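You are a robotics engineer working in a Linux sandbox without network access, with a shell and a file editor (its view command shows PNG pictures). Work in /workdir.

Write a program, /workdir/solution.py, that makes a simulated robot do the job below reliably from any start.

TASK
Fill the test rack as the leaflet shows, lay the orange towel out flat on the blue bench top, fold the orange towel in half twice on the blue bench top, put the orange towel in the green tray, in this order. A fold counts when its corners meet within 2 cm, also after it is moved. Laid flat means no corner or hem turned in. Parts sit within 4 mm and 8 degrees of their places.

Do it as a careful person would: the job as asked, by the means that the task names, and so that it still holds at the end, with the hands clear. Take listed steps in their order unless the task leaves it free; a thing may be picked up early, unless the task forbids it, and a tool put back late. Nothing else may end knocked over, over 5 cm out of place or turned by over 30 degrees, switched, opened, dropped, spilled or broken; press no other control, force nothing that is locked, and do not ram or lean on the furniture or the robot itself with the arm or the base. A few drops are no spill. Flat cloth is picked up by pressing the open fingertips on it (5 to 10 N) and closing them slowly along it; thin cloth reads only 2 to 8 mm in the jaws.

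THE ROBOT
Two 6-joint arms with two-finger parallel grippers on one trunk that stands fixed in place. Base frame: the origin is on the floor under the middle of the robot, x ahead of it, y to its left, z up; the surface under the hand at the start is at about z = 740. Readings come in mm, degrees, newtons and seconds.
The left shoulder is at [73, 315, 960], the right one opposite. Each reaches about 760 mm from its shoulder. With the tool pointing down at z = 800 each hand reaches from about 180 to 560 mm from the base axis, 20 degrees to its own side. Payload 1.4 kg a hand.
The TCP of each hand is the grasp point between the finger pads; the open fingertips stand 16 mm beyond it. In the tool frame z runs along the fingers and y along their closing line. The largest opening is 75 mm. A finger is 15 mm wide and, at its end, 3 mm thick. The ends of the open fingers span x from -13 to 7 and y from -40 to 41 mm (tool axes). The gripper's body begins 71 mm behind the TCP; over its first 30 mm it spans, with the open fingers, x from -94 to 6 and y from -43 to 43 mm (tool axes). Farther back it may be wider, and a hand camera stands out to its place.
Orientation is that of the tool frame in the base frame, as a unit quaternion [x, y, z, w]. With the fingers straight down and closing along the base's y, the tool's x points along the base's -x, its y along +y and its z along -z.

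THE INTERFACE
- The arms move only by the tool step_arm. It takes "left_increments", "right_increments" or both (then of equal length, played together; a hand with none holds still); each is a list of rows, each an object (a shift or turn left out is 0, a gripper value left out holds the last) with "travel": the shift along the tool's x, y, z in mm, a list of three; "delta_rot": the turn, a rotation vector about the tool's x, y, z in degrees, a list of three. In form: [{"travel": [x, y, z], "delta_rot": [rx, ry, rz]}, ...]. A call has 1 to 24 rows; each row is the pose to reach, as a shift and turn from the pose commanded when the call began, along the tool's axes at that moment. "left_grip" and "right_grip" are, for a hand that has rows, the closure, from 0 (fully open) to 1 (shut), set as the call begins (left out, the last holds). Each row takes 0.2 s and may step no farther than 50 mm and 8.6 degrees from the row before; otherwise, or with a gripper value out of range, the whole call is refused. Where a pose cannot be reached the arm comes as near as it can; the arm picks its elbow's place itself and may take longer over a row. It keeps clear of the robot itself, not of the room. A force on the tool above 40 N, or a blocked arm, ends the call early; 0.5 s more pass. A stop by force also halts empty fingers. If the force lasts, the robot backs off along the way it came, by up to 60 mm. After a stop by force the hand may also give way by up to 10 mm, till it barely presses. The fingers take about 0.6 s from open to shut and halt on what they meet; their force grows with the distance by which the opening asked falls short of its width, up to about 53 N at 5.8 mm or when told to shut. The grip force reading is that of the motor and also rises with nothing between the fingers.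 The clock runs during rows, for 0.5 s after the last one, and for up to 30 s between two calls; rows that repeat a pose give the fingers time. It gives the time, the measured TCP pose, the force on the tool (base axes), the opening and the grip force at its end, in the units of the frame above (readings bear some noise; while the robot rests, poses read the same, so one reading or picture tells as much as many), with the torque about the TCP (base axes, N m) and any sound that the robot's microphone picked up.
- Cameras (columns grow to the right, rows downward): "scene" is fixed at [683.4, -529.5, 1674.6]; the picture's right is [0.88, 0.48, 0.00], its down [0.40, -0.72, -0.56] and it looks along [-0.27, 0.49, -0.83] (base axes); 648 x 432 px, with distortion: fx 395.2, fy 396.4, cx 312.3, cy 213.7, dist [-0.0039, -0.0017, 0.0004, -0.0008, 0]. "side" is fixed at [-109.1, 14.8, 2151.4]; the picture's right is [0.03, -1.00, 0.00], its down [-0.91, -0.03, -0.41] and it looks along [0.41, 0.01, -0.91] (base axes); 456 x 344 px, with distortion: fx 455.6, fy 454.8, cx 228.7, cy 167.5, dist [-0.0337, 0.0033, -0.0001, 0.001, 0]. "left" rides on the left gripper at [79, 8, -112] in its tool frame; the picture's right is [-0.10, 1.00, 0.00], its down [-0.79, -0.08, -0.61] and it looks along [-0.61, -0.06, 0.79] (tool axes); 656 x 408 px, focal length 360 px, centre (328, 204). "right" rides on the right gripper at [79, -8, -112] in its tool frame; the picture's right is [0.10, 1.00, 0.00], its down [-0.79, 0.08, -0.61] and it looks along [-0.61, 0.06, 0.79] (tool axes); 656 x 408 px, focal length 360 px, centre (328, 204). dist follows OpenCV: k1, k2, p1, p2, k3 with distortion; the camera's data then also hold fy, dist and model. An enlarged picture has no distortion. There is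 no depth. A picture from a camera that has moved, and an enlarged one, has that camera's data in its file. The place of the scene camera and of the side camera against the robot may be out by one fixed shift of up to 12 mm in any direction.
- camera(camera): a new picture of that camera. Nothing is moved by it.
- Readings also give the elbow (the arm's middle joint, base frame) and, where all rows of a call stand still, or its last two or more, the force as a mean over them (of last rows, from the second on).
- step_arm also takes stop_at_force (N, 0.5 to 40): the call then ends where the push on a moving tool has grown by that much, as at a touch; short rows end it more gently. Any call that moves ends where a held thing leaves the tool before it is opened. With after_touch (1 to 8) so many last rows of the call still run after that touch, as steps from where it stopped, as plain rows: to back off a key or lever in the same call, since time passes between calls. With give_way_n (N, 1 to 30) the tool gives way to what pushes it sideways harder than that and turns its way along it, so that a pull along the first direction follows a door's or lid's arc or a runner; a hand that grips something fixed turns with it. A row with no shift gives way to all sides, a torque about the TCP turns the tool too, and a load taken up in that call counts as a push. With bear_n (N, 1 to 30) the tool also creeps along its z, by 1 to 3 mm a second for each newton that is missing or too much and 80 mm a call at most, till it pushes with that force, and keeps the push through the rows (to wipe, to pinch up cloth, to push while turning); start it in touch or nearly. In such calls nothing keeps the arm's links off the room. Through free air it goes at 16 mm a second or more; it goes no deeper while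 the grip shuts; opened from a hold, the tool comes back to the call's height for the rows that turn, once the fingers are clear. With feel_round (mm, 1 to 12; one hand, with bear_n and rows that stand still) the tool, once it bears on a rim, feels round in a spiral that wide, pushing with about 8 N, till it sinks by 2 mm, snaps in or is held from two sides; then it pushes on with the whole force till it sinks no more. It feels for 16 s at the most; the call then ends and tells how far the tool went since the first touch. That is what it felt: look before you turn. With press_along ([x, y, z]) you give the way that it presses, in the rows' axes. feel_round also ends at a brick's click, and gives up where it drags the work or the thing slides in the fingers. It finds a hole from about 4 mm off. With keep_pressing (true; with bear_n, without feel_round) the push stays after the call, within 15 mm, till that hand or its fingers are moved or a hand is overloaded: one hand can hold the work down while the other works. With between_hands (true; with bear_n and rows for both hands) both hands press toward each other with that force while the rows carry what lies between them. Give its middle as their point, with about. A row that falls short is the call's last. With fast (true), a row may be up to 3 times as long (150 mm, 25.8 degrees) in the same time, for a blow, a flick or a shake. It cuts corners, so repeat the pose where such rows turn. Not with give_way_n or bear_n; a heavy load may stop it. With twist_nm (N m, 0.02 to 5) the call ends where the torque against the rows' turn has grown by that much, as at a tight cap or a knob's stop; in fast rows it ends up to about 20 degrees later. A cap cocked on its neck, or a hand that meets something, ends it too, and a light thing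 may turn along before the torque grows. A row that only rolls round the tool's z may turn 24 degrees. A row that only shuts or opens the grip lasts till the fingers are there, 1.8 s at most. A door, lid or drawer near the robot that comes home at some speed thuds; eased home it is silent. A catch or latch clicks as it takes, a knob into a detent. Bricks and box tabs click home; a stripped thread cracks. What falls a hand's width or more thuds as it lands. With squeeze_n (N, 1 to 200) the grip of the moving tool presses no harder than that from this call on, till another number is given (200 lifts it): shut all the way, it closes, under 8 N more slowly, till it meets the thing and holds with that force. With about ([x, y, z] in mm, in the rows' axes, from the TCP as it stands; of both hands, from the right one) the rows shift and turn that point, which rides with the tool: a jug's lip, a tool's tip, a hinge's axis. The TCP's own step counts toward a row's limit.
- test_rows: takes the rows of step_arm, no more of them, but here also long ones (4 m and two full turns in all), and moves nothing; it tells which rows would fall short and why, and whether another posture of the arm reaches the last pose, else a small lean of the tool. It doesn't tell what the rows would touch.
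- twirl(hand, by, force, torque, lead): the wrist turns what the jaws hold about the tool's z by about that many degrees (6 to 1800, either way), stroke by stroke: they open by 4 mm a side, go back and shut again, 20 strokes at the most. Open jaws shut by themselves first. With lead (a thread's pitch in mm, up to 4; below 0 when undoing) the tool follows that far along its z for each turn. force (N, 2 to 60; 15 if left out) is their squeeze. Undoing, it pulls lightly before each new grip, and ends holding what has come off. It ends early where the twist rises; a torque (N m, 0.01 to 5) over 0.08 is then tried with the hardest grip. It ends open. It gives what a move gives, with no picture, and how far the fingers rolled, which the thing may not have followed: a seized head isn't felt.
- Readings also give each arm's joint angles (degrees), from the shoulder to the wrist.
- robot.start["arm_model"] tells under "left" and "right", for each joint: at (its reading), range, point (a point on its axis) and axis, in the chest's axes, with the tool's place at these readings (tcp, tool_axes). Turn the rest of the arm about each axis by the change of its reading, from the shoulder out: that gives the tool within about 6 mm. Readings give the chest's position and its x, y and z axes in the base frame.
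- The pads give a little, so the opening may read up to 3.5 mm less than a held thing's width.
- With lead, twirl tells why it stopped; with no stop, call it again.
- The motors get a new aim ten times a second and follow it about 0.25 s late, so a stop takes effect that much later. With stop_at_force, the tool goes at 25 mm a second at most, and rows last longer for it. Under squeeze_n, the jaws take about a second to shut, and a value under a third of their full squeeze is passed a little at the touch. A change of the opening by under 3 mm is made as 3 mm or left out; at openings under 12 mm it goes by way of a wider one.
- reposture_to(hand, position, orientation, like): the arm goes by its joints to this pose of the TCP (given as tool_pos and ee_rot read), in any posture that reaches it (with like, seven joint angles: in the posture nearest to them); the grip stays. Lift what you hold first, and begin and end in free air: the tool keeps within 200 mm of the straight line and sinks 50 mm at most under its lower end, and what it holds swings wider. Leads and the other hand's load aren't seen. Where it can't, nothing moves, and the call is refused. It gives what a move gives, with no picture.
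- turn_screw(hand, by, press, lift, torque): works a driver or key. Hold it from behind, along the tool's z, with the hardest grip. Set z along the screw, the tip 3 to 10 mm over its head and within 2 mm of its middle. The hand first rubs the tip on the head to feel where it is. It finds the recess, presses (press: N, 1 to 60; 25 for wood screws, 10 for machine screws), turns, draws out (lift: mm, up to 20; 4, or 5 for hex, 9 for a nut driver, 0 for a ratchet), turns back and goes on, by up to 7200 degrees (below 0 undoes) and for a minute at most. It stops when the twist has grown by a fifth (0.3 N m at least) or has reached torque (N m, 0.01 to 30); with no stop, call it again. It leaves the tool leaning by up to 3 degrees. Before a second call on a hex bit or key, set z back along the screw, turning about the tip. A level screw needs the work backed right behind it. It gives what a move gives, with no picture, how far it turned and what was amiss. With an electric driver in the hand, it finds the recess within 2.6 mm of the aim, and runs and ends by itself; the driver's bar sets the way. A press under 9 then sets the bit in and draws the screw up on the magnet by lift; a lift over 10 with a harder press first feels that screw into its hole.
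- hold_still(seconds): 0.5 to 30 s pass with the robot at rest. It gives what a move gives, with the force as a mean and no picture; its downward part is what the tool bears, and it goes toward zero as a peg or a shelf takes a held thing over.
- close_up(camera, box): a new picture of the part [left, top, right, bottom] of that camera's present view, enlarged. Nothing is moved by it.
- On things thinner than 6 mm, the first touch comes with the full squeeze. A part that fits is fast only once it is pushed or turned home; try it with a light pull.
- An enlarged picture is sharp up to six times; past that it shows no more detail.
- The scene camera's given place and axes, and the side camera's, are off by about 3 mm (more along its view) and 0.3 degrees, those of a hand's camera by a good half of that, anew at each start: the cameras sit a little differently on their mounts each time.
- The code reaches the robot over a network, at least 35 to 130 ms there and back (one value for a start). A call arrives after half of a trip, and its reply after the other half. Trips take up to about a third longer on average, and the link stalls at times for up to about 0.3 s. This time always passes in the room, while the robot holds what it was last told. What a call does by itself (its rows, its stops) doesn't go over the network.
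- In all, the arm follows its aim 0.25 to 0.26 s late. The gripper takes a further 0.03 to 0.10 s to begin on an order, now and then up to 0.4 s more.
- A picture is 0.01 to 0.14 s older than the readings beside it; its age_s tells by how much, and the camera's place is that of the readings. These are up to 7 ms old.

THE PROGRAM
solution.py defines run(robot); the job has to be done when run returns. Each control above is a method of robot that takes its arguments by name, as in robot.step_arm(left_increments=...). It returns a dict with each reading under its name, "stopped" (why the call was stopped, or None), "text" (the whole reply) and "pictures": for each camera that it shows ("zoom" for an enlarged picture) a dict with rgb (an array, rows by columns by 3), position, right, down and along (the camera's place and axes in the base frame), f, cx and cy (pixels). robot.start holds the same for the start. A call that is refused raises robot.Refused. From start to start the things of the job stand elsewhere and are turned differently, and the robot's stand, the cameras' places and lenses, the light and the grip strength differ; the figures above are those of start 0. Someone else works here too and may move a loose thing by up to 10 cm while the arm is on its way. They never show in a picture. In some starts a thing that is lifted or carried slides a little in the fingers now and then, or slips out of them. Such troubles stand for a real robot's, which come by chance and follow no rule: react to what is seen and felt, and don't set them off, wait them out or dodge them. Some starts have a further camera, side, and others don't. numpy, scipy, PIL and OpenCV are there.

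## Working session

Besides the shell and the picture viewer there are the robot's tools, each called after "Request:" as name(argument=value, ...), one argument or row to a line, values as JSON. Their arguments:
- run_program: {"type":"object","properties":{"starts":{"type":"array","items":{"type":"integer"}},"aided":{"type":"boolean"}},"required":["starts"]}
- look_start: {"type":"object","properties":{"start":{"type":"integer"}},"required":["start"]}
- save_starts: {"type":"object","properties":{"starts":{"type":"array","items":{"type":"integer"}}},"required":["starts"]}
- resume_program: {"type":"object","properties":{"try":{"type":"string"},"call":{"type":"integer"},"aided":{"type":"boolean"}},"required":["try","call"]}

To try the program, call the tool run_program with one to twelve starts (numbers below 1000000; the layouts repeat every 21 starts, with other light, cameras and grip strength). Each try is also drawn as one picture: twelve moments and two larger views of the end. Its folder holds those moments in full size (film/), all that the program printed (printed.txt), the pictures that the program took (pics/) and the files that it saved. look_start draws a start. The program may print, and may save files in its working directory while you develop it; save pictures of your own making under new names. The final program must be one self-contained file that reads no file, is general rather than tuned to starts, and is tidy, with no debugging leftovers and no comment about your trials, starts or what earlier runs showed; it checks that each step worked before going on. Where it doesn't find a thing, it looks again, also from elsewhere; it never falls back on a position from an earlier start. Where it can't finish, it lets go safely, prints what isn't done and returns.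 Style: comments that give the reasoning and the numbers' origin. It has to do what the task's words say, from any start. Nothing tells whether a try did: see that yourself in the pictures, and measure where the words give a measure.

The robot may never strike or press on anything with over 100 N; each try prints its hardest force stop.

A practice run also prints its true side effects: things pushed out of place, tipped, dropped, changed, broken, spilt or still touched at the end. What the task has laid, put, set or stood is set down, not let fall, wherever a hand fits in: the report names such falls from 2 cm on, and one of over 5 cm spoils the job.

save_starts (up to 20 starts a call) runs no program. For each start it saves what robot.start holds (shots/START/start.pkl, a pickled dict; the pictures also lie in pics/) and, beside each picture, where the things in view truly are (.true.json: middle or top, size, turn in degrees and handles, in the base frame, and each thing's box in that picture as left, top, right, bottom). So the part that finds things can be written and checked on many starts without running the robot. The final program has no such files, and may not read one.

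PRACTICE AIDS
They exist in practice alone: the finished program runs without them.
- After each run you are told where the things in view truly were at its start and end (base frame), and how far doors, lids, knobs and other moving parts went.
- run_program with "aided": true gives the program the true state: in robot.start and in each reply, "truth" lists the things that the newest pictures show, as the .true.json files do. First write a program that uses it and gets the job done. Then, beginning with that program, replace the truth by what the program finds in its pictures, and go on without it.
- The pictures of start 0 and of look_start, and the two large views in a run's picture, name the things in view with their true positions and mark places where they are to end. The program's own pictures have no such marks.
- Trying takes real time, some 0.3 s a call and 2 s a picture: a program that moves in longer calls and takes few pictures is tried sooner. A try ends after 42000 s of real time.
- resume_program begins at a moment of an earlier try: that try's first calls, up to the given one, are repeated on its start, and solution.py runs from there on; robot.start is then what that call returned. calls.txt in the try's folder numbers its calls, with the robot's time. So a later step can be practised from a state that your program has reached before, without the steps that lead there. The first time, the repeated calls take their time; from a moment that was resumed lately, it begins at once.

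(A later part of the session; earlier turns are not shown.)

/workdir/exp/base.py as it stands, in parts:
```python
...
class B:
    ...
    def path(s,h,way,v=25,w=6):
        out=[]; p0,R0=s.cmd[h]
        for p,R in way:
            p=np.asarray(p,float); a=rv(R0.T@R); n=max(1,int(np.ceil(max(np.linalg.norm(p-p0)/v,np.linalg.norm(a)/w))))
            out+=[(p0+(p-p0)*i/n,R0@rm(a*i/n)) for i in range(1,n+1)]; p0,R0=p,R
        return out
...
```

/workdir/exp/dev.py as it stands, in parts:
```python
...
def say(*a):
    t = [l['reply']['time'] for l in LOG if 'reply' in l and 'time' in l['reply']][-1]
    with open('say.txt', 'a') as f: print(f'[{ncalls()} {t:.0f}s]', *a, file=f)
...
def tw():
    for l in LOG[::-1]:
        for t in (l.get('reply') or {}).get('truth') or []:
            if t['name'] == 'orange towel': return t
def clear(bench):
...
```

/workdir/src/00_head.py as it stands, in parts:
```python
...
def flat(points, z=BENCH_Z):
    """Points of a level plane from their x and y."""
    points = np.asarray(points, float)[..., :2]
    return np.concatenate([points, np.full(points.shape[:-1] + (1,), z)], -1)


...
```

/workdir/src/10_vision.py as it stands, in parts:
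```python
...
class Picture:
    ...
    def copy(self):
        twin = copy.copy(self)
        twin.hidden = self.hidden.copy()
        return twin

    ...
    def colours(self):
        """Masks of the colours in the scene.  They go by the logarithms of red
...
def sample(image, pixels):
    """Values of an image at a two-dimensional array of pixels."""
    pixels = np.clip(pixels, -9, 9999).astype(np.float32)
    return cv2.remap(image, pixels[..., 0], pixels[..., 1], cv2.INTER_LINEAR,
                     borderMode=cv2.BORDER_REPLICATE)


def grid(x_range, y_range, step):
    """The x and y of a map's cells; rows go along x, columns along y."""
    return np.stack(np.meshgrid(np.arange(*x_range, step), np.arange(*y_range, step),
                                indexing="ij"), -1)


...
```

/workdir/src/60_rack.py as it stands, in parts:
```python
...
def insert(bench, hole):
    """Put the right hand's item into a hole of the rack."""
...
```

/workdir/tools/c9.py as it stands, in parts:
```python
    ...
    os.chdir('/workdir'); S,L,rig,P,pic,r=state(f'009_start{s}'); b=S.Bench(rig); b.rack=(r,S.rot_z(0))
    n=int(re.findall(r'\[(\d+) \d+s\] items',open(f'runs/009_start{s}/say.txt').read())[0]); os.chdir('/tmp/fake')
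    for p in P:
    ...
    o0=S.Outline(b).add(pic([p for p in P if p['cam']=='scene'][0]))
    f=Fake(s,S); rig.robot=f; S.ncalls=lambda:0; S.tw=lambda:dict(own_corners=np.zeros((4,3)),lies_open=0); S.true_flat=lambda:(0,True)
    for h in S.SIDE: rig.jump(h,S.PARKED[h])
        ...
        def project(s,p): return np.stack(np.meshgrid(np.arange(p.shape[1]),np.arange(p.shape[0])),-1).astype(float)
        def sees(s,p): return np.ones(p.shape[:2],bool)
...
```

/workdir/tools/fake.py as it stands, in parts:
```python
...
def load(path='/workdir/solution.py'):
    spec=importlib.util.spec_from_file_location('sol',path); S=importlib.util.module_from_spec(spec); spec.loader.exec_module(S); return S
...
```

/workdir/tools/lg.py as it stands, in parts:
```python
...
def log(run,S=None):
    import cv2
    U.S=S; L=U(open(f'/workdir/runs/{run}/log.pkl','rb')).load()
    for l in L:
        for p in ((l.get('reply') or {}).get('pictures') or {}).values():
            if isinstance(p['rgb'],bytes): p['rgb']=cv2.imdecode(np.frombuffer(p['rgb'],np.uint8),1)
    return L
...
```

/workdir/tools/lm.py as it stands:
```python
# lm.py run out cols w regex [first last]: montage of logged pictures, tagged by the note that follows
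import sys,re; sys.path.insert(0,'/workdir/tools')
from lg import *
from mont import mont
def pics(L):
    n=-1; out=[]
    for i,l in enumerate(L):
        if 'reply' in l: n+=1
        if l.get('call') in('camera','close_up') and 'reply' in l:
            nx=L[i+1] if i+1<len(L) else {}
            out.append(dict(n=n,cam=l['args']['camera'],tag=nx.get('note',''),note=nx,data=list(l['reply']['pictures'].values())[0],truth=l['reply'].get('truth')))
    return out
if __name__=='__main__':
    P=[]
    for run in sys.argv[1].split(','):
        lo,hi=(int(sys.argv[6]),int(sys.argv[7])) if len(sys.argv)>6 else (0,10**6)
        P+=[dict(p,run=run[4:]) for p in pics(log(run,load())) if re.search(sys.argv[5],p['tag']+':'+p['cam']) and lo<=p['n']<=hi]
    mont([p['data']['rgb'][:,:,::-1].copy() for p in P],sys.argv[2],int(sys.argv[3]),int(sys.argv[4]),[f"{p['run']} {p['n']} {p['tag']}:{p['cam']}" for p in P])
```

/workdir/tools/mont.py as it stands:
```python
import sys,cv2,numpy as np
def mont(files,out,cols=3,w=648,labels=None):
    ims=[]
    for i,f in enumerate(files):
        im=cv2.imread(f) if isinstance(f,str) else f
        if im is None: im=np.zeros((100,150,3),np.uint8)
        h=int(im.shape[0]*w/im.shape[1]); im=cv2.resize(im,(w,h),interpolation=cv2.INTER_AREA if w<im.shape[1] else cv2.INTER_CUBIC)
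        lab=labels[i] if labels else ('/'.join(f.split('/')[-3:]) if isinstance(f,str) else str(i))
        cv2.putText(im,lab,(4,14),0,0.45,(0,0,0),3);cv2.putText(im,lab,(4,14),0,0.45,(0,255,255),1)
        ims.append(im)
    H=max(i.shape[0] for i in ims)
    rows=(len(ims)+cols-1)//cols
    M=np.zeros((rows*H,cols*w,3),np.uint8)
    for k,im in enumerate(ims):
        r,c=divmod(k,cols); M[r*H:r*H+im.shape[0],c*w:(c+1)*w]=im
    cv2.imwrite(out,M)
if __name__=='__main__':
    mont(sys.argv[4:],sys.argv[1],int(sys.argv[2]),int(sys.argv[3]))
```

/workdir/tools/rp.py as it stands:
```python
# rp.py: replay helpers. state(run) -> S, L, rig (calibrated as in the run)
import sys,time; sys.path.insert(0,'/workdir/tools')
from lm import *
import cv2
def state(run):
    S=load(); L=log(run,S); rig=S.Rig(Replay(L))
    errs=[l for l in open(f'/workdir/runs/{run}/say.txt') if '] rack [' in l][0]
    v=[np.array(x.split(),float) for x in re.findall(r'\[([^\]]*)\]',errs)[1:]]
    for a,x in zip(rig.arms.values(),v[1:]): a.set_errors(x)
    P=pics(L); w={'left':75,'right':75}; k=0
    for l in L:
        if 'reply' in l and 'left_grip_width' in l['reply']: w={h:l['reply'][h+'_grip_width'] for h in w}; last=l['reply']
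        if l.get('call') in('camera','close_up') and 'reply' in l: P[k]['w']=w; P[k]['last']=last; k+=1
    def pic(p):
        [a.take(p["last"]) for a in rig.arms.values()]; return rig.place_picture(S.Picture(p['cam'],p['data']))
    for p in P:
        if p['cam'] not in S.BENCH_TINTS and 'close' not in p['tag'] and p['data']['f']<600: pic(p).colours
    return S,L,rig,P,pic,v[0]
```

```bash
cd /workdir; for s in 63 64 65 67 68 69 70 73 77 80; do grep -E -A4 "RELEASE" runs/015_start$s/say.txt | grep -E "RELEASE|snap (hang|laid|flat)" | sed -e "s/^/$s /" -e 's/ w \[.*//' -e 's/ [0-9]*s\]/]/' -e 's/, /,/g'; done | head -130
```

```text
63 [311] RELEASE press gap 281
63 [312] snap hang [[640,197,800],[609,-134,804],[550,-115,1013],[537,211,995]] 0.17
63 [315] snap laid [[538,236,748],[544,-144,743],[285,-112,777],[272,212,763]] 0.8
63 [331] snap flat [[546,235,748],[551,-142,744],[282,-128,747],[274,237,743]] 0.9
63 [398] RELEASE press gap 318
63 [399] snap hang [[555,199,771],[542,-119,820],[552,-145,1034],[554,207,1017]] 0.16
63 [402] snap laid [[547,221,743],[448,-81,743],[298,-141,794],[295,209,776]] 0.77
63 [415] snap flat [[549,220,743],[448,-80,743],[284,-153,772],[284,217,744]] 0.84
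63 [430] RELEASE press gap 319
63 [431] snap hang [[612,205,814],[562,-104,846],[548,-151,1008],[554,206,1016]] 0.15
63 [434] snap laid [[545,212,743],[479,-109,743],[283,-149,779],[300,210,776]] 0.79
63 [446] snap flat [[545,211,743],[479,-109,743],[277,-152,759],[284,215,745]] 0.87
64 [317] RELEASE press gap 288
64 [318] snap hang [[700,222,812],[697,-147,808],[631,-125,1009],[666,169,1007]] 0.19
64 [321] snap laid [[593,210,744],[628,-157,743],[374,-125,780],[404,169,753]] 0.77
64 [337] snap flat [[593,210,744],[629,-157,743],[369,-133,761],[388,160,743]] 0.81
64 [377] RELEASE press gap 266
64 [378] snap hang [[653,17,831],[673,-99,871],[636,-128,1010],[663,168,1010]] 0.19
64 [381] snap laid [[548,2,743],[501,-105,743],[377,-127,776],[394,166,756]] 0.35
64 [394] snap flat [[544,-3,743],[502,-104,743],[365,-122,752],[373,159,770]] 0.38
64 [411] RELEASE 40 gap 382
64 [412] snap hang [[277,111,834],[346,-161,965],[280,-59,935],[311,225,1058]] 0.15
64 [414] snap laid [[400,131,749],[612,-127,743],[485,-66,749],[586,219,812]] 0.43
64 [425] snap flat [[405,132,749],[610,-124,743],[472,-80,749],[555,208,767]] 0.54
64 [475] RELEASE 18 gap 329
64 [476] snap hang [[638,223,1008],[638,-152,1009],[693,-151,786],[682,227,817]] 0.17
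64 [479] snap laid [[381,221,776],[377,-149,778],[629,-169,743],[620,227,743]] 0.86
64 [492] snap flat [[371,218,768],[362,-156,743],[631,-168,743],[620,227,743]] 0.91
64 [508] RELEASE 40 gap 330
64 [509] snap hang [[323,220,812],[274,-162,824],[354,-143,1014],[344,214,1012]] 0.16
64 [511] snap laid [[396,228,744],[369,-159,744],[620,-144,778],[618,213,764]] 0.77
64 [525] snap flat [[396,228,744],[369,-159,744],[617,-160,743],[614,220,743]] 0.86
65 [318] RELEASE 18 gap 287
65 [319] snap hang [[577,372,767],[563,-9,795],[537,27,1007],[523,367,988]] 0.14
65 [322] snap laid [[529,393,744],[516,-4,744],[278,37,774],[252,370,745]] 0.86
65 [337] snap flat [[530,393,744],[521,-4,745],[252,26,745],[255,384,743]] 0.95
65 [352] RELEASE 18 gap 312
65 [353] snap hang [[239,370,1040],[218,24,991],[175,-21,834],[195,364,795]] 0.21
65 [355] snap laid [[527,362,782],[489,12,743],[266,-16,743],[274,380,743]] 0.87
65 [367] snap flat [[535,361,759],[490,6,743],[263,-14,743],[273,380,743]] 0.91
65 [382] RELEASE 40 gap 332
65 [383] snap hang [[552,343,776],[624,-6,831],[537,8,995],[545,364,1027]] 0.16
65 [386] snap laid [[460,372,743],[500,-21,743],[269,10,789],[279,368,797]] 0.76
65 [397] snap flat [[460,372,743],[499,-21,743],[264,-11,746],[262,373,743]] 0.85
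65 [415] RELEASE press gap 355
65 [416] snap hang [[238,383,1004],[212,21,1028],[210,-2,825],[191,394,832]] 0.17
65 [418] snap laid [[516,377,743],[487,18,760],[302,5,743],[348,397,743]] 0.73
65 [430] snap flat [[485,406,743],[489,15,743],[309,6,743],[348,396,743]] 0.75
67 [297] RELEASE 18 gap 282
67 [298] snap hang [[667,261,797],[690,-79,821],[582,-64,1009],[595,269,969]] 0.18
67 [301] snap laid [[553,295,748],[573,-97,743],[321,-63,780],[333,284,745]] 0.77
67 [312] snap flat [[553,295,748],[575,-96,743],[313,-68,762],[339,293,743]] 0.82
67 [326] RELEASE 18 gap 324
67 [327] snap hang [[293,284,1041],[287,-81,993],[254,-101,814],[264,279,825]] 0.17
67 [329] snap laid [[583,275,776],[566,-87,743],[314,-98,743],[352,295,744]] 0.83
67 [340] snap flat [[587,280,756],[582,-105,743],[310,-97,745],[352,295,744]] 0.92
67 [355] RELEASE press gap 333
67 [356] snap hang [[600,258,769],[669,-112,825],[585,-96,1002],[596,271,1010]] 0.16
67 [359] snap laid [[585,277,743],[575,-121,744],[324,-96,773],[328,268,769]] 0.87
67 [371] snap flat [[587,277,743],[578,-120,744],[319,-97,745],[325,277,745]] 0.95
67 [385] RELEASE 18 gap 325
67 [386] snap hang [[291,283,1042],[281,-83,988],[278,-97,809],[228,289,817]] 0.19
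67 [388] snap laid [[580,274,777],[552,-97,743],[315,-105,743],[326,290,744]] 0.86
67 [399] snap flat [[582,278,760],[556,-97,743],[313,-105,743],[320,290,745]] 0.93
67 [442] RELEASE 40 gap 331
67 [443] snap hang [[606,247,766],[662,-120,817],[592,-100,992],[591,268,1011]] 0.16
67 [446] snap laid [[581,273,743],[559,-125,743],[317,-98,789],[326,266,798]] 0.87
67 [457] snap flat [[582,273,743],[563,-125,743],[299,-101,745],[310,280,743]] 0.97
67 [470] RELEASE press gap 315
67 [471] snap hang [[295,278,1041],[280,-88,993],[271,-98,807],[240,287,811]] 0.19
67 [473] snap laid [[580,271,775],[553,-98,743],[316,-103,743],[326,291,743]] 0.86
67 [485] snap flat [[581,273,743],[559,-106,747],[318,-104,743],[317,290,743]] 0.93
67 [501] RELEASE press gap 333
67 [502] snap hang [[658,267,802],[652,-118,826],[590,-102,1000],[596,270,1003]] 0.15
67 [505] snap laid [[581,277,743],[568,-115,748],[327,-99,771],[326,270,765]] 0.82
67 [517] snap flat [[583,276,743],[568,-115,748],[320,-97,745],[323,275,744]] 0.89
68 [322] RELEASE 40 gap 280
68 [323] snap hang [[586,15,849],[542,-130,876],[550,-131,1011],[553,204,966]] 0.2
68 [326] snap laid [[437,2,746],[401,-197,743],[289,-126,801],[283,209,743]] 0.38
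68 [337] snap flat [[437,2,745],[403,-198,743],[272,-128,755],[291,227,748]] 0.43
68 [353] RELEASE press gap 380
68 [354] snap hang [[226,129,808],[234,-167,984],[185,-82,916],[254,256,1033]] 0.22
68 [356] snap laid [[307,134,743],[503,-178,743],[370,-82,746],[542,252,773]] 0.55
68 [368] snap flat [[308,134,743],[478,-215,743],[375,-86,745],[552,248,749]] 0.63
68 [410] RELEASE 18 gap 332
68 [411] snap hang [[547,212,1012],[550,-141,1011],[622,-157,811],[614,222,814]] 0.16
68 [414] snap laid [[282,212,776],[284,-137,773],[533,-169,743],[544,229,743]] 0.86
68 [425] snap flat [[285,223,766],[268,-149,745],[535,-168,743],[544,229,743]] 0.92
68 [440] RELEASE 18 gap 327
68 [441] snap hang [[228,225,801],[205,-166,813],[265,-137,1009],[249,227,1040]] 0.18
68 [443] snap laid [[290,244,743],[280,-153,743],[547,-135,747],[540,219,780]] 0.86
68 [460] snap flat [[289,244,744],[279,-153,743],[541,-154,743],[554,221,743]] 0.94
69 [421] RELEASE press gap 310
69 [422] snap hang [[678,52,895],[648,-150,825],[601,-138,988],[608,208,1009]] 0.17
69 [425] snap laid [[541,58,748],[576,-161,747],[322,-138,757],[339,210,763]] 0.69
69 [437] snap flat [[541,58,748],[579,-161,748],[318,-139,744],[327,197,743]] 0.75
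69 [538] RELEASE 40 gap 292
69 [539] snap hang [[653,211,787],[647,-154,814],[589,-123,1011],[627,213,970]] 0.14
69 [542] snap laid [[593,237,753],[575,-158,748],[325,-119,800],[321,205,743]] 0.86
69 [555] snap flat [[594,236,754],[577,-158,748],[313,-130,758],[325,245,744]] 0.96
70 [324] RELEASE press gap 265
70 [325] snap hang [[685,244,789],[675,-101,824],[597,-77,1011],[627,268,965]] 0.19
70 [328] snap laid [[578,288,747],[570,-109,743],[332,-70,775],[387,269,750]] 0.79
70 [340] snap flat [[583,289,747],[573,-108,743],[318,-72,746],[384,282,749]] 0.86
70 [361] RELEASE 40 gap 317
70 [362] snap hang [[296,274,1044],[276,-85,992],[253,-103,814],[247,259,803]] 0.19
70 [364] snap laid [[581,267,803],[557,-87,753],[327,-107,745],[337,283,752]] 0.83
70 [375] snap flat [[597,271,750],[586,-108,744],[324,-105,749],[332,282,752]] 0.95
73 [330] RELEASE 40 gap 287
73 [331] snap hang [[590,261,780],[598,-110,828],[530,-65,1004],[537,252,977]] 0.17
73 [334] snap laid [[507,281,743],[522,-98,745],[264,-64,791],[284,271,753]] 0.78
73 [349] snap flat [[507,281,743],[525,-97,745],[251,-78,747],[302,287,743]] 0.88
73 [430] RELEASE 18 gap 282
73 [431] snap hang [[545,21,902],[581,-112,833],[530,-76,1014],[549,251,998]] 0.2
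73 [434] snap laid [[277,3,745],[509,-119,762],[273,-70,781],[278,250,755]] 0.36
73 [446] snap flat [[277,2,744],[512,-118,762],[267,-71,767],[283,252,743]] 0.38
73 [538] RELEASE 18 gap 312
73 [539] snap hang [[546,274,1020],[535,-87,1024],[622,4,939],[570,100,838]] 0.2
73 [542] snap laid [[285,272,777],[284,-81,787],[408,-8,749],[471,87,743]] 0.38
77 [344] RELEASE press gap 330
77 [345] snap hang [[553,305,1011],[556,-53,1009],[629,-54,817],[614,313,806]] 0.17
77 [348] snap laid [[284,306,772],[294,-47,772],[538,-82,743],[547,313,743]] 0.86
77 [361] snap flat [[288,321,745],[287,-49,743],[541,-80,743],[547,313,743]] 0.91
77 [377] RELEASE 40 gap 317
77 [378] snap hang [[210,324,795],[216,-61,824],[255,-46,1008],[254,322,998]] 0.19
77 [380] snap laid [[299,340,745],[286,-53,743],[534,-49,770],[537,315,763]] 0.85
77 [392] snap flat [[296,340,746],[282,-53,743],[545,-62,747],[565,322,743]] 0.96
80 [327] RELEASE 40 gap 271
80 [328] snap hang [[564,217,784],[599,-139,821],[541,-96,1012],[569,190,1014]] 0.14
80 [331] snap laid [[489,235,743],[530,-124,745],[275,-92,799],[300,191,779]] 0.75
```

```bash
cd /tmp; python -c "import mujoco; print(mujoco.__version__)"; python --version
```

```text
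3.10.0
Python 3.13.15
```

```bash
cd /workdir; cat > tools/d7.py <<'E'
# d7.py run starts tagregex: top views (from the last hand pictures before each snap), true corners marked
import sys; sys.path.insert(0,'/workdir/tools')
from rp import *
ims=[];lab=[]
def top(S,q,c,h=260,v=260,k=1.5,cs=None):
    G=S.grid((c[0]-h,c[0]+h),(c[1]-v,c[1]+v),k)[::-1,::-1]
    im=S.sample(q.rgb,q.project(S.flat(G,745)))[:,:,::-1].copy()
    for i,p in enumerate(cs if cs is not None else []):
        xy=(int((c[1]+v-p[1])/k),int((c[0]+h-p[0])/k)); cv2.circle(im,xy,2,(255,0,255),-1); cv2.putText(im,str(i),xy,0,.4,(255,255,255))
    return im
for s in sys.argv[2].split(','):
    run=sys.argv[1]+'_start'+s; S,L,rig,P,pic,_=state(run); T=open(f'runs/{run}/say.txt').read()
    for b in P:
        if not re.search(sys.argv[3],b['tag']): continue
        t=[t for t in b['truth'] if t['name']=='orange towel']
        if not t or t[0]['lies_open']<float(sys.argv[4]) or t[0]['lies_open']>float(sys.argv[5]): continue
        cs=np.array(t[0]['own_corners']); c=cs.mean(0)
        cand=[p for p in P if b['n']-16<p['n']<b['n'] and p['tag']=='outline']
        def score(p):
            q=pic(p); return q.sees(cs).sum()+(p['cam'] in('left','right'))*.5+.01*S.sample(q.colours['orange'],q.project(c+np.random.RandomState(0).uniform(-1,1,(90,3))*[130,190,0])).sum()*3
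        a=max(cand,key=score); ims.append(top(S,pic(a),c,180,240,1.5,cs)); lab.append(f'{s} {b["n"]} {t[0]["lies_open"]}')
mont(ims,'v/p.png',6,320,lab)
E
python tools/d7.py 015 63,64,65,67,68,69,70,73,77,80 snap-flat 0.74 1
```

```text
(no output)
```

View /workdir/v/p.png

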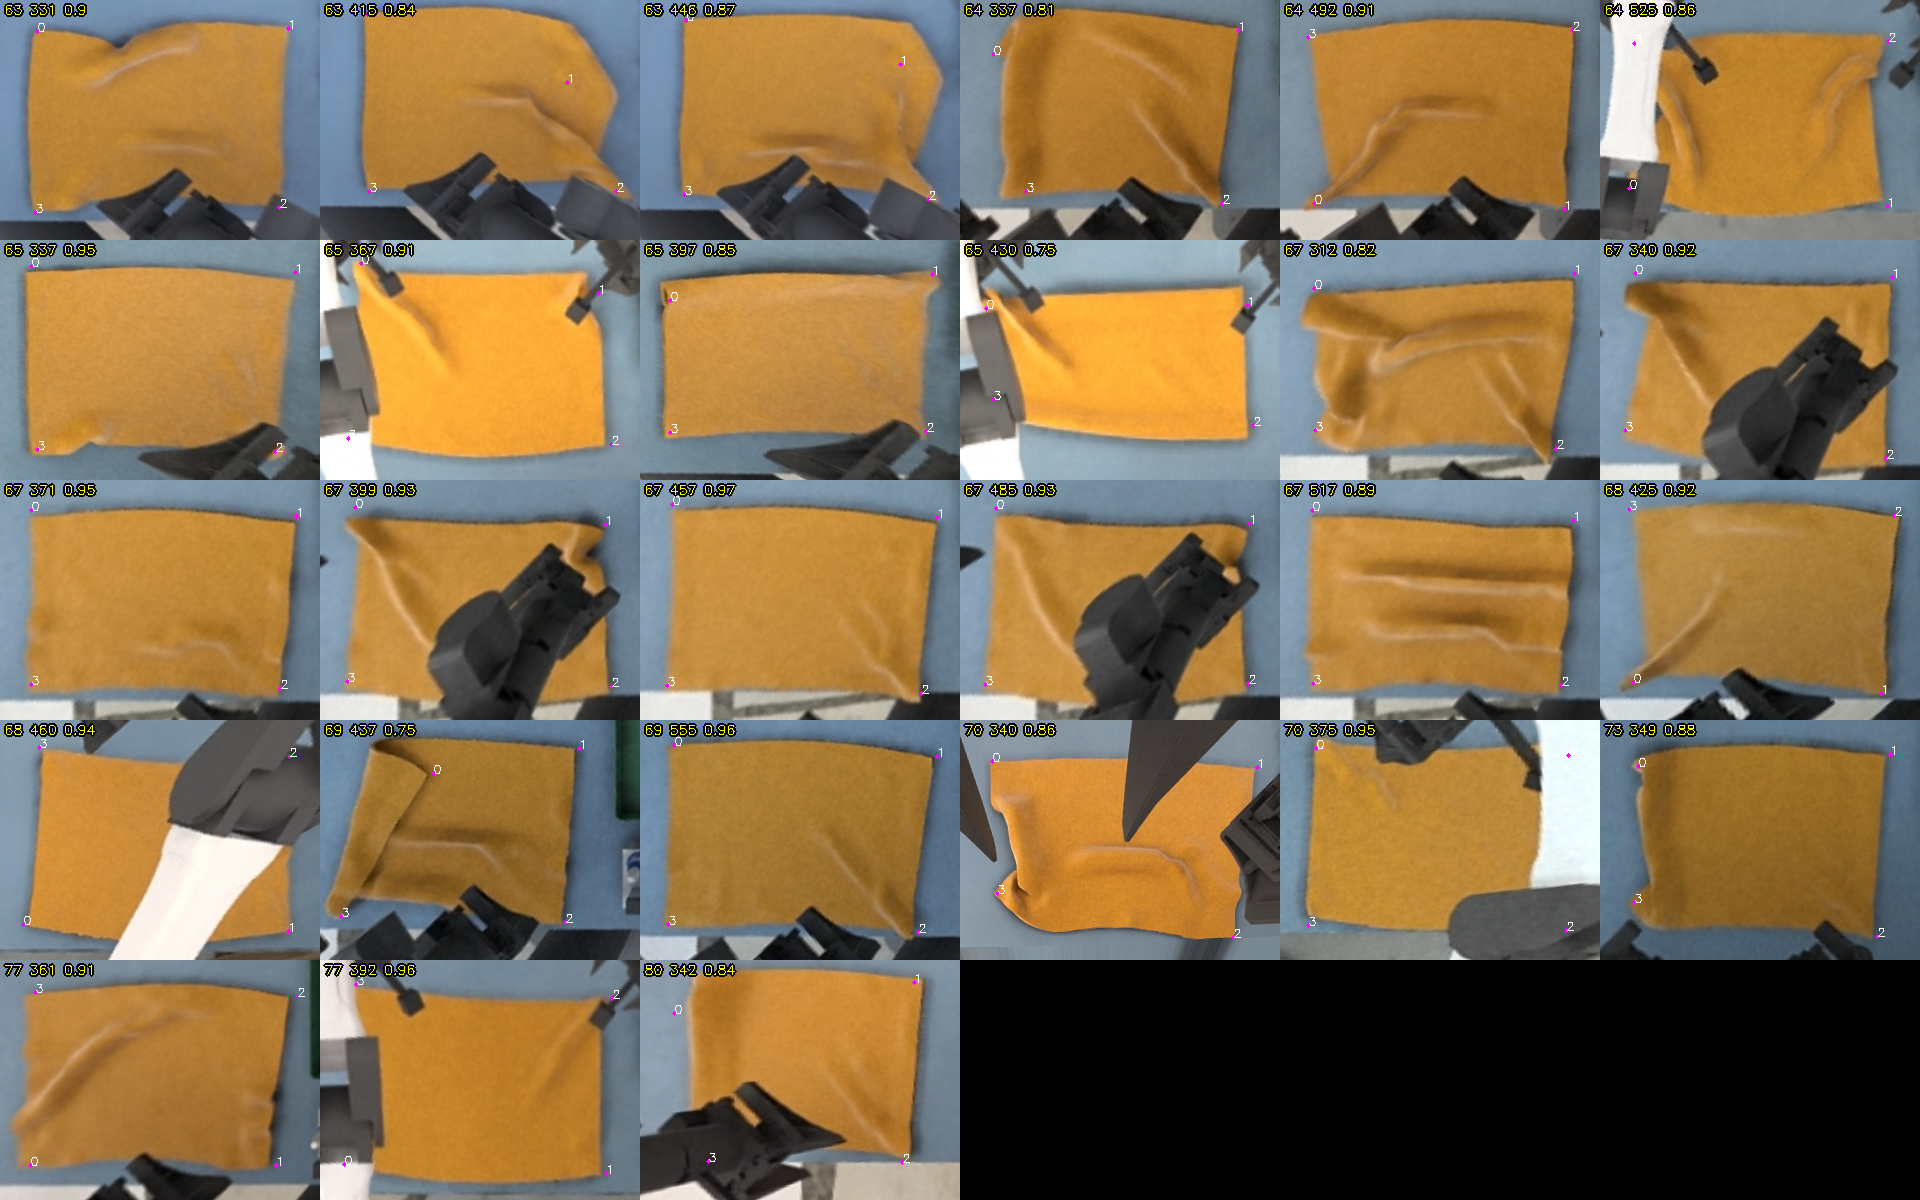

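```bash
cd /workdir; python - <<'E'
import sys; sys.path.insert(0,'/workdir/tools')
from lm import *
import cv2
ims=[];lab=[]
for run,ns in (('015_start70',(364,383,397,405,408,418,424,434)),('015_start77',(378,401,403,423,426,436,447))):
    L=log(run,load()); P=pics(L)
    for p in P:
        if p['n'] in ns:
            im=p['data']['rgb']; o=(im[...,0]>1.25*im[...,2].astype(float))&(im[...,0]>120)&(im[...,0]>1.1*im[...,1].astype(float))
            from scipy import ndimage as nd
            l,k=nd.label(o); o=l==1+np.argmax(np.bincount(l.ravel())[1:]); ys,xs=np.nonzero(o); cy,cx=(ys.min()+ys.max())/2,(xs.min()+xs.max())/2; r=max(np.ptp(ys),np.ptp(xs))/2+15
            M=np.float32([[230/r,0,230-cx*230/r],[0,230/r,230-cy*230/r]]); ims.append(cv2.warpAffine(im[:,:,::-1].copy(),M,(460,460),flags=cv2.INTER_CUBIC)); lab.append(f"{run[4:]} {p['n']} {p['tag']}")
print([t for t in P[-1]['truth'] if 'towel' in t['name']])
mont(ims,'v/p.png',4,460,lab)
E
```

```text
[{'name': 'orange towel', 'centre': [514.0, -187.0, 762.0], 'corners': [[495.0, -274.0, 754.0], [624.0, -319.0, 749.0], [577.0, -80.0, 743.0], [424.0, -76.0, 754.0]], 'top_z': 794.0, 'own_corners': [[619.0, -301.0, 786.0], [502.0, -37.0, 745.0], [577.0, -80.0, 743.0], [624.0, -319.0, 749.0]], 'lies_open': 0.35}]
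```

View /workdir/v/p.png

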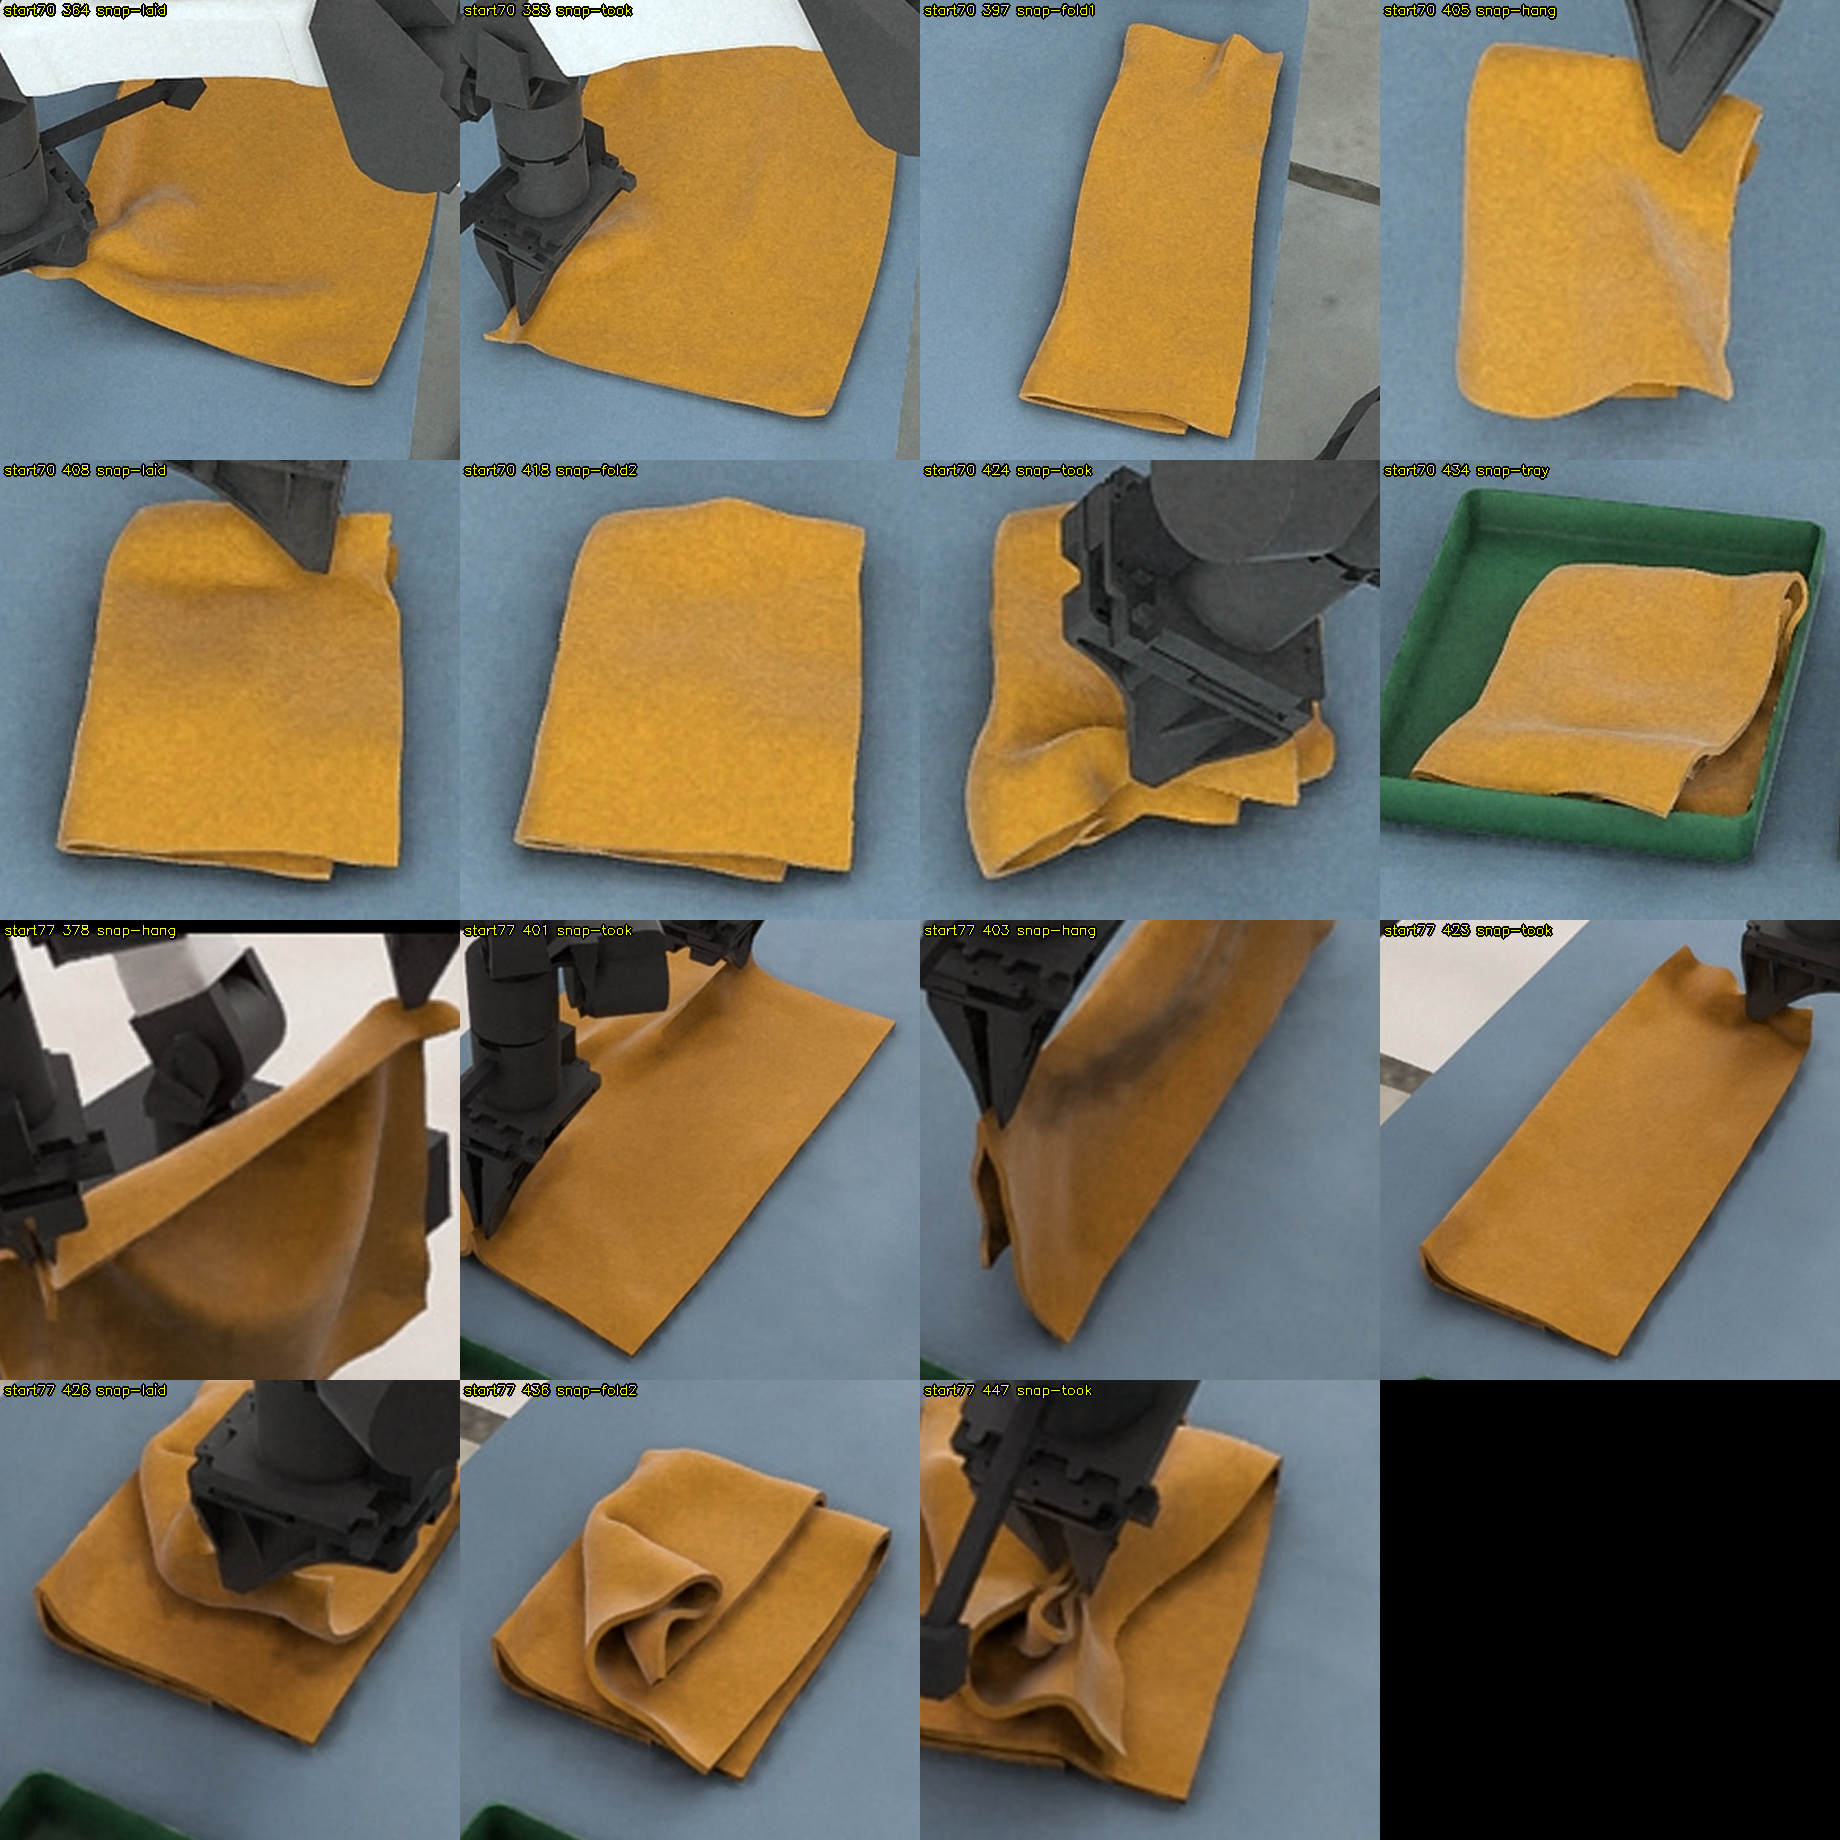

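```bash
cd /workdir; cat > tools/d8.py <<'E'
# d8.py run starts what: top views of the last hand picture before a say line matching `what`
import sys; sys.path.insert(0,'/workdir/tools')
from rp import *
from mont import mont
def top(S,q,c,h=260,v=260,k=1.5,cs=None):
    G=S.grid((c[0]-h,c[0]+h),(c[1]-v,c[1]+v),k)[::-1,::-1]
    im=S.sample(q.rgb,q.project(S.flat(G,745)))[:,:,::-1].copy()
    for i,p in enumerate(cs if cs is not None else []):
        xy=(int((c[1]+v-p[1])/k),int((c[0]+h-p[0])/k)); cv2.circle(im,xy,2,(255,0,255),-1); cv2.putText(im,f'{i}:{int(p[2]-740)}',xy,0,.4,(255,255,255))
    return im
if __name__=='__main__':
  ims=[];lab=[]
  for s in sys.argv[2].split(','):
    run=sys.argv[1]+'_start'+s; S,L,rig,P,pic,_=state(run); T=open(f'runs/{run}/say.txt').read()
    for n in re.findall(r'\[(\d+) \d+s\] '+sys.argv[3],T)[:int(sys.argv[4])]:
        n=int(n); cand=[p for p in P if p['n']<=n and p['tag']=='outline' and p['cam'] in('left','right')]
        a=cand[-1]; t=[t for t in a['truth'] if t['name']=='orange towel']
        if not t: continue
        cs=np.array(t[0]['own_corners']); c=np.array(t[0]['centre']); ims.append(top(S,pic(a),c,int(sys.argv[5]),int(sys.argv[6]),1.2,cs)); lab.append(f'{s} {n}')
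  mont(ims,'v/p.png',int(sys.argv[7]),1900//int(sys.argv[7]),lab)
E
python tools/d8.py 015 63,64,65,67,68,69,70,73,76,77,80 OPEN 1 170 190 6
```

```text
(no output)
```

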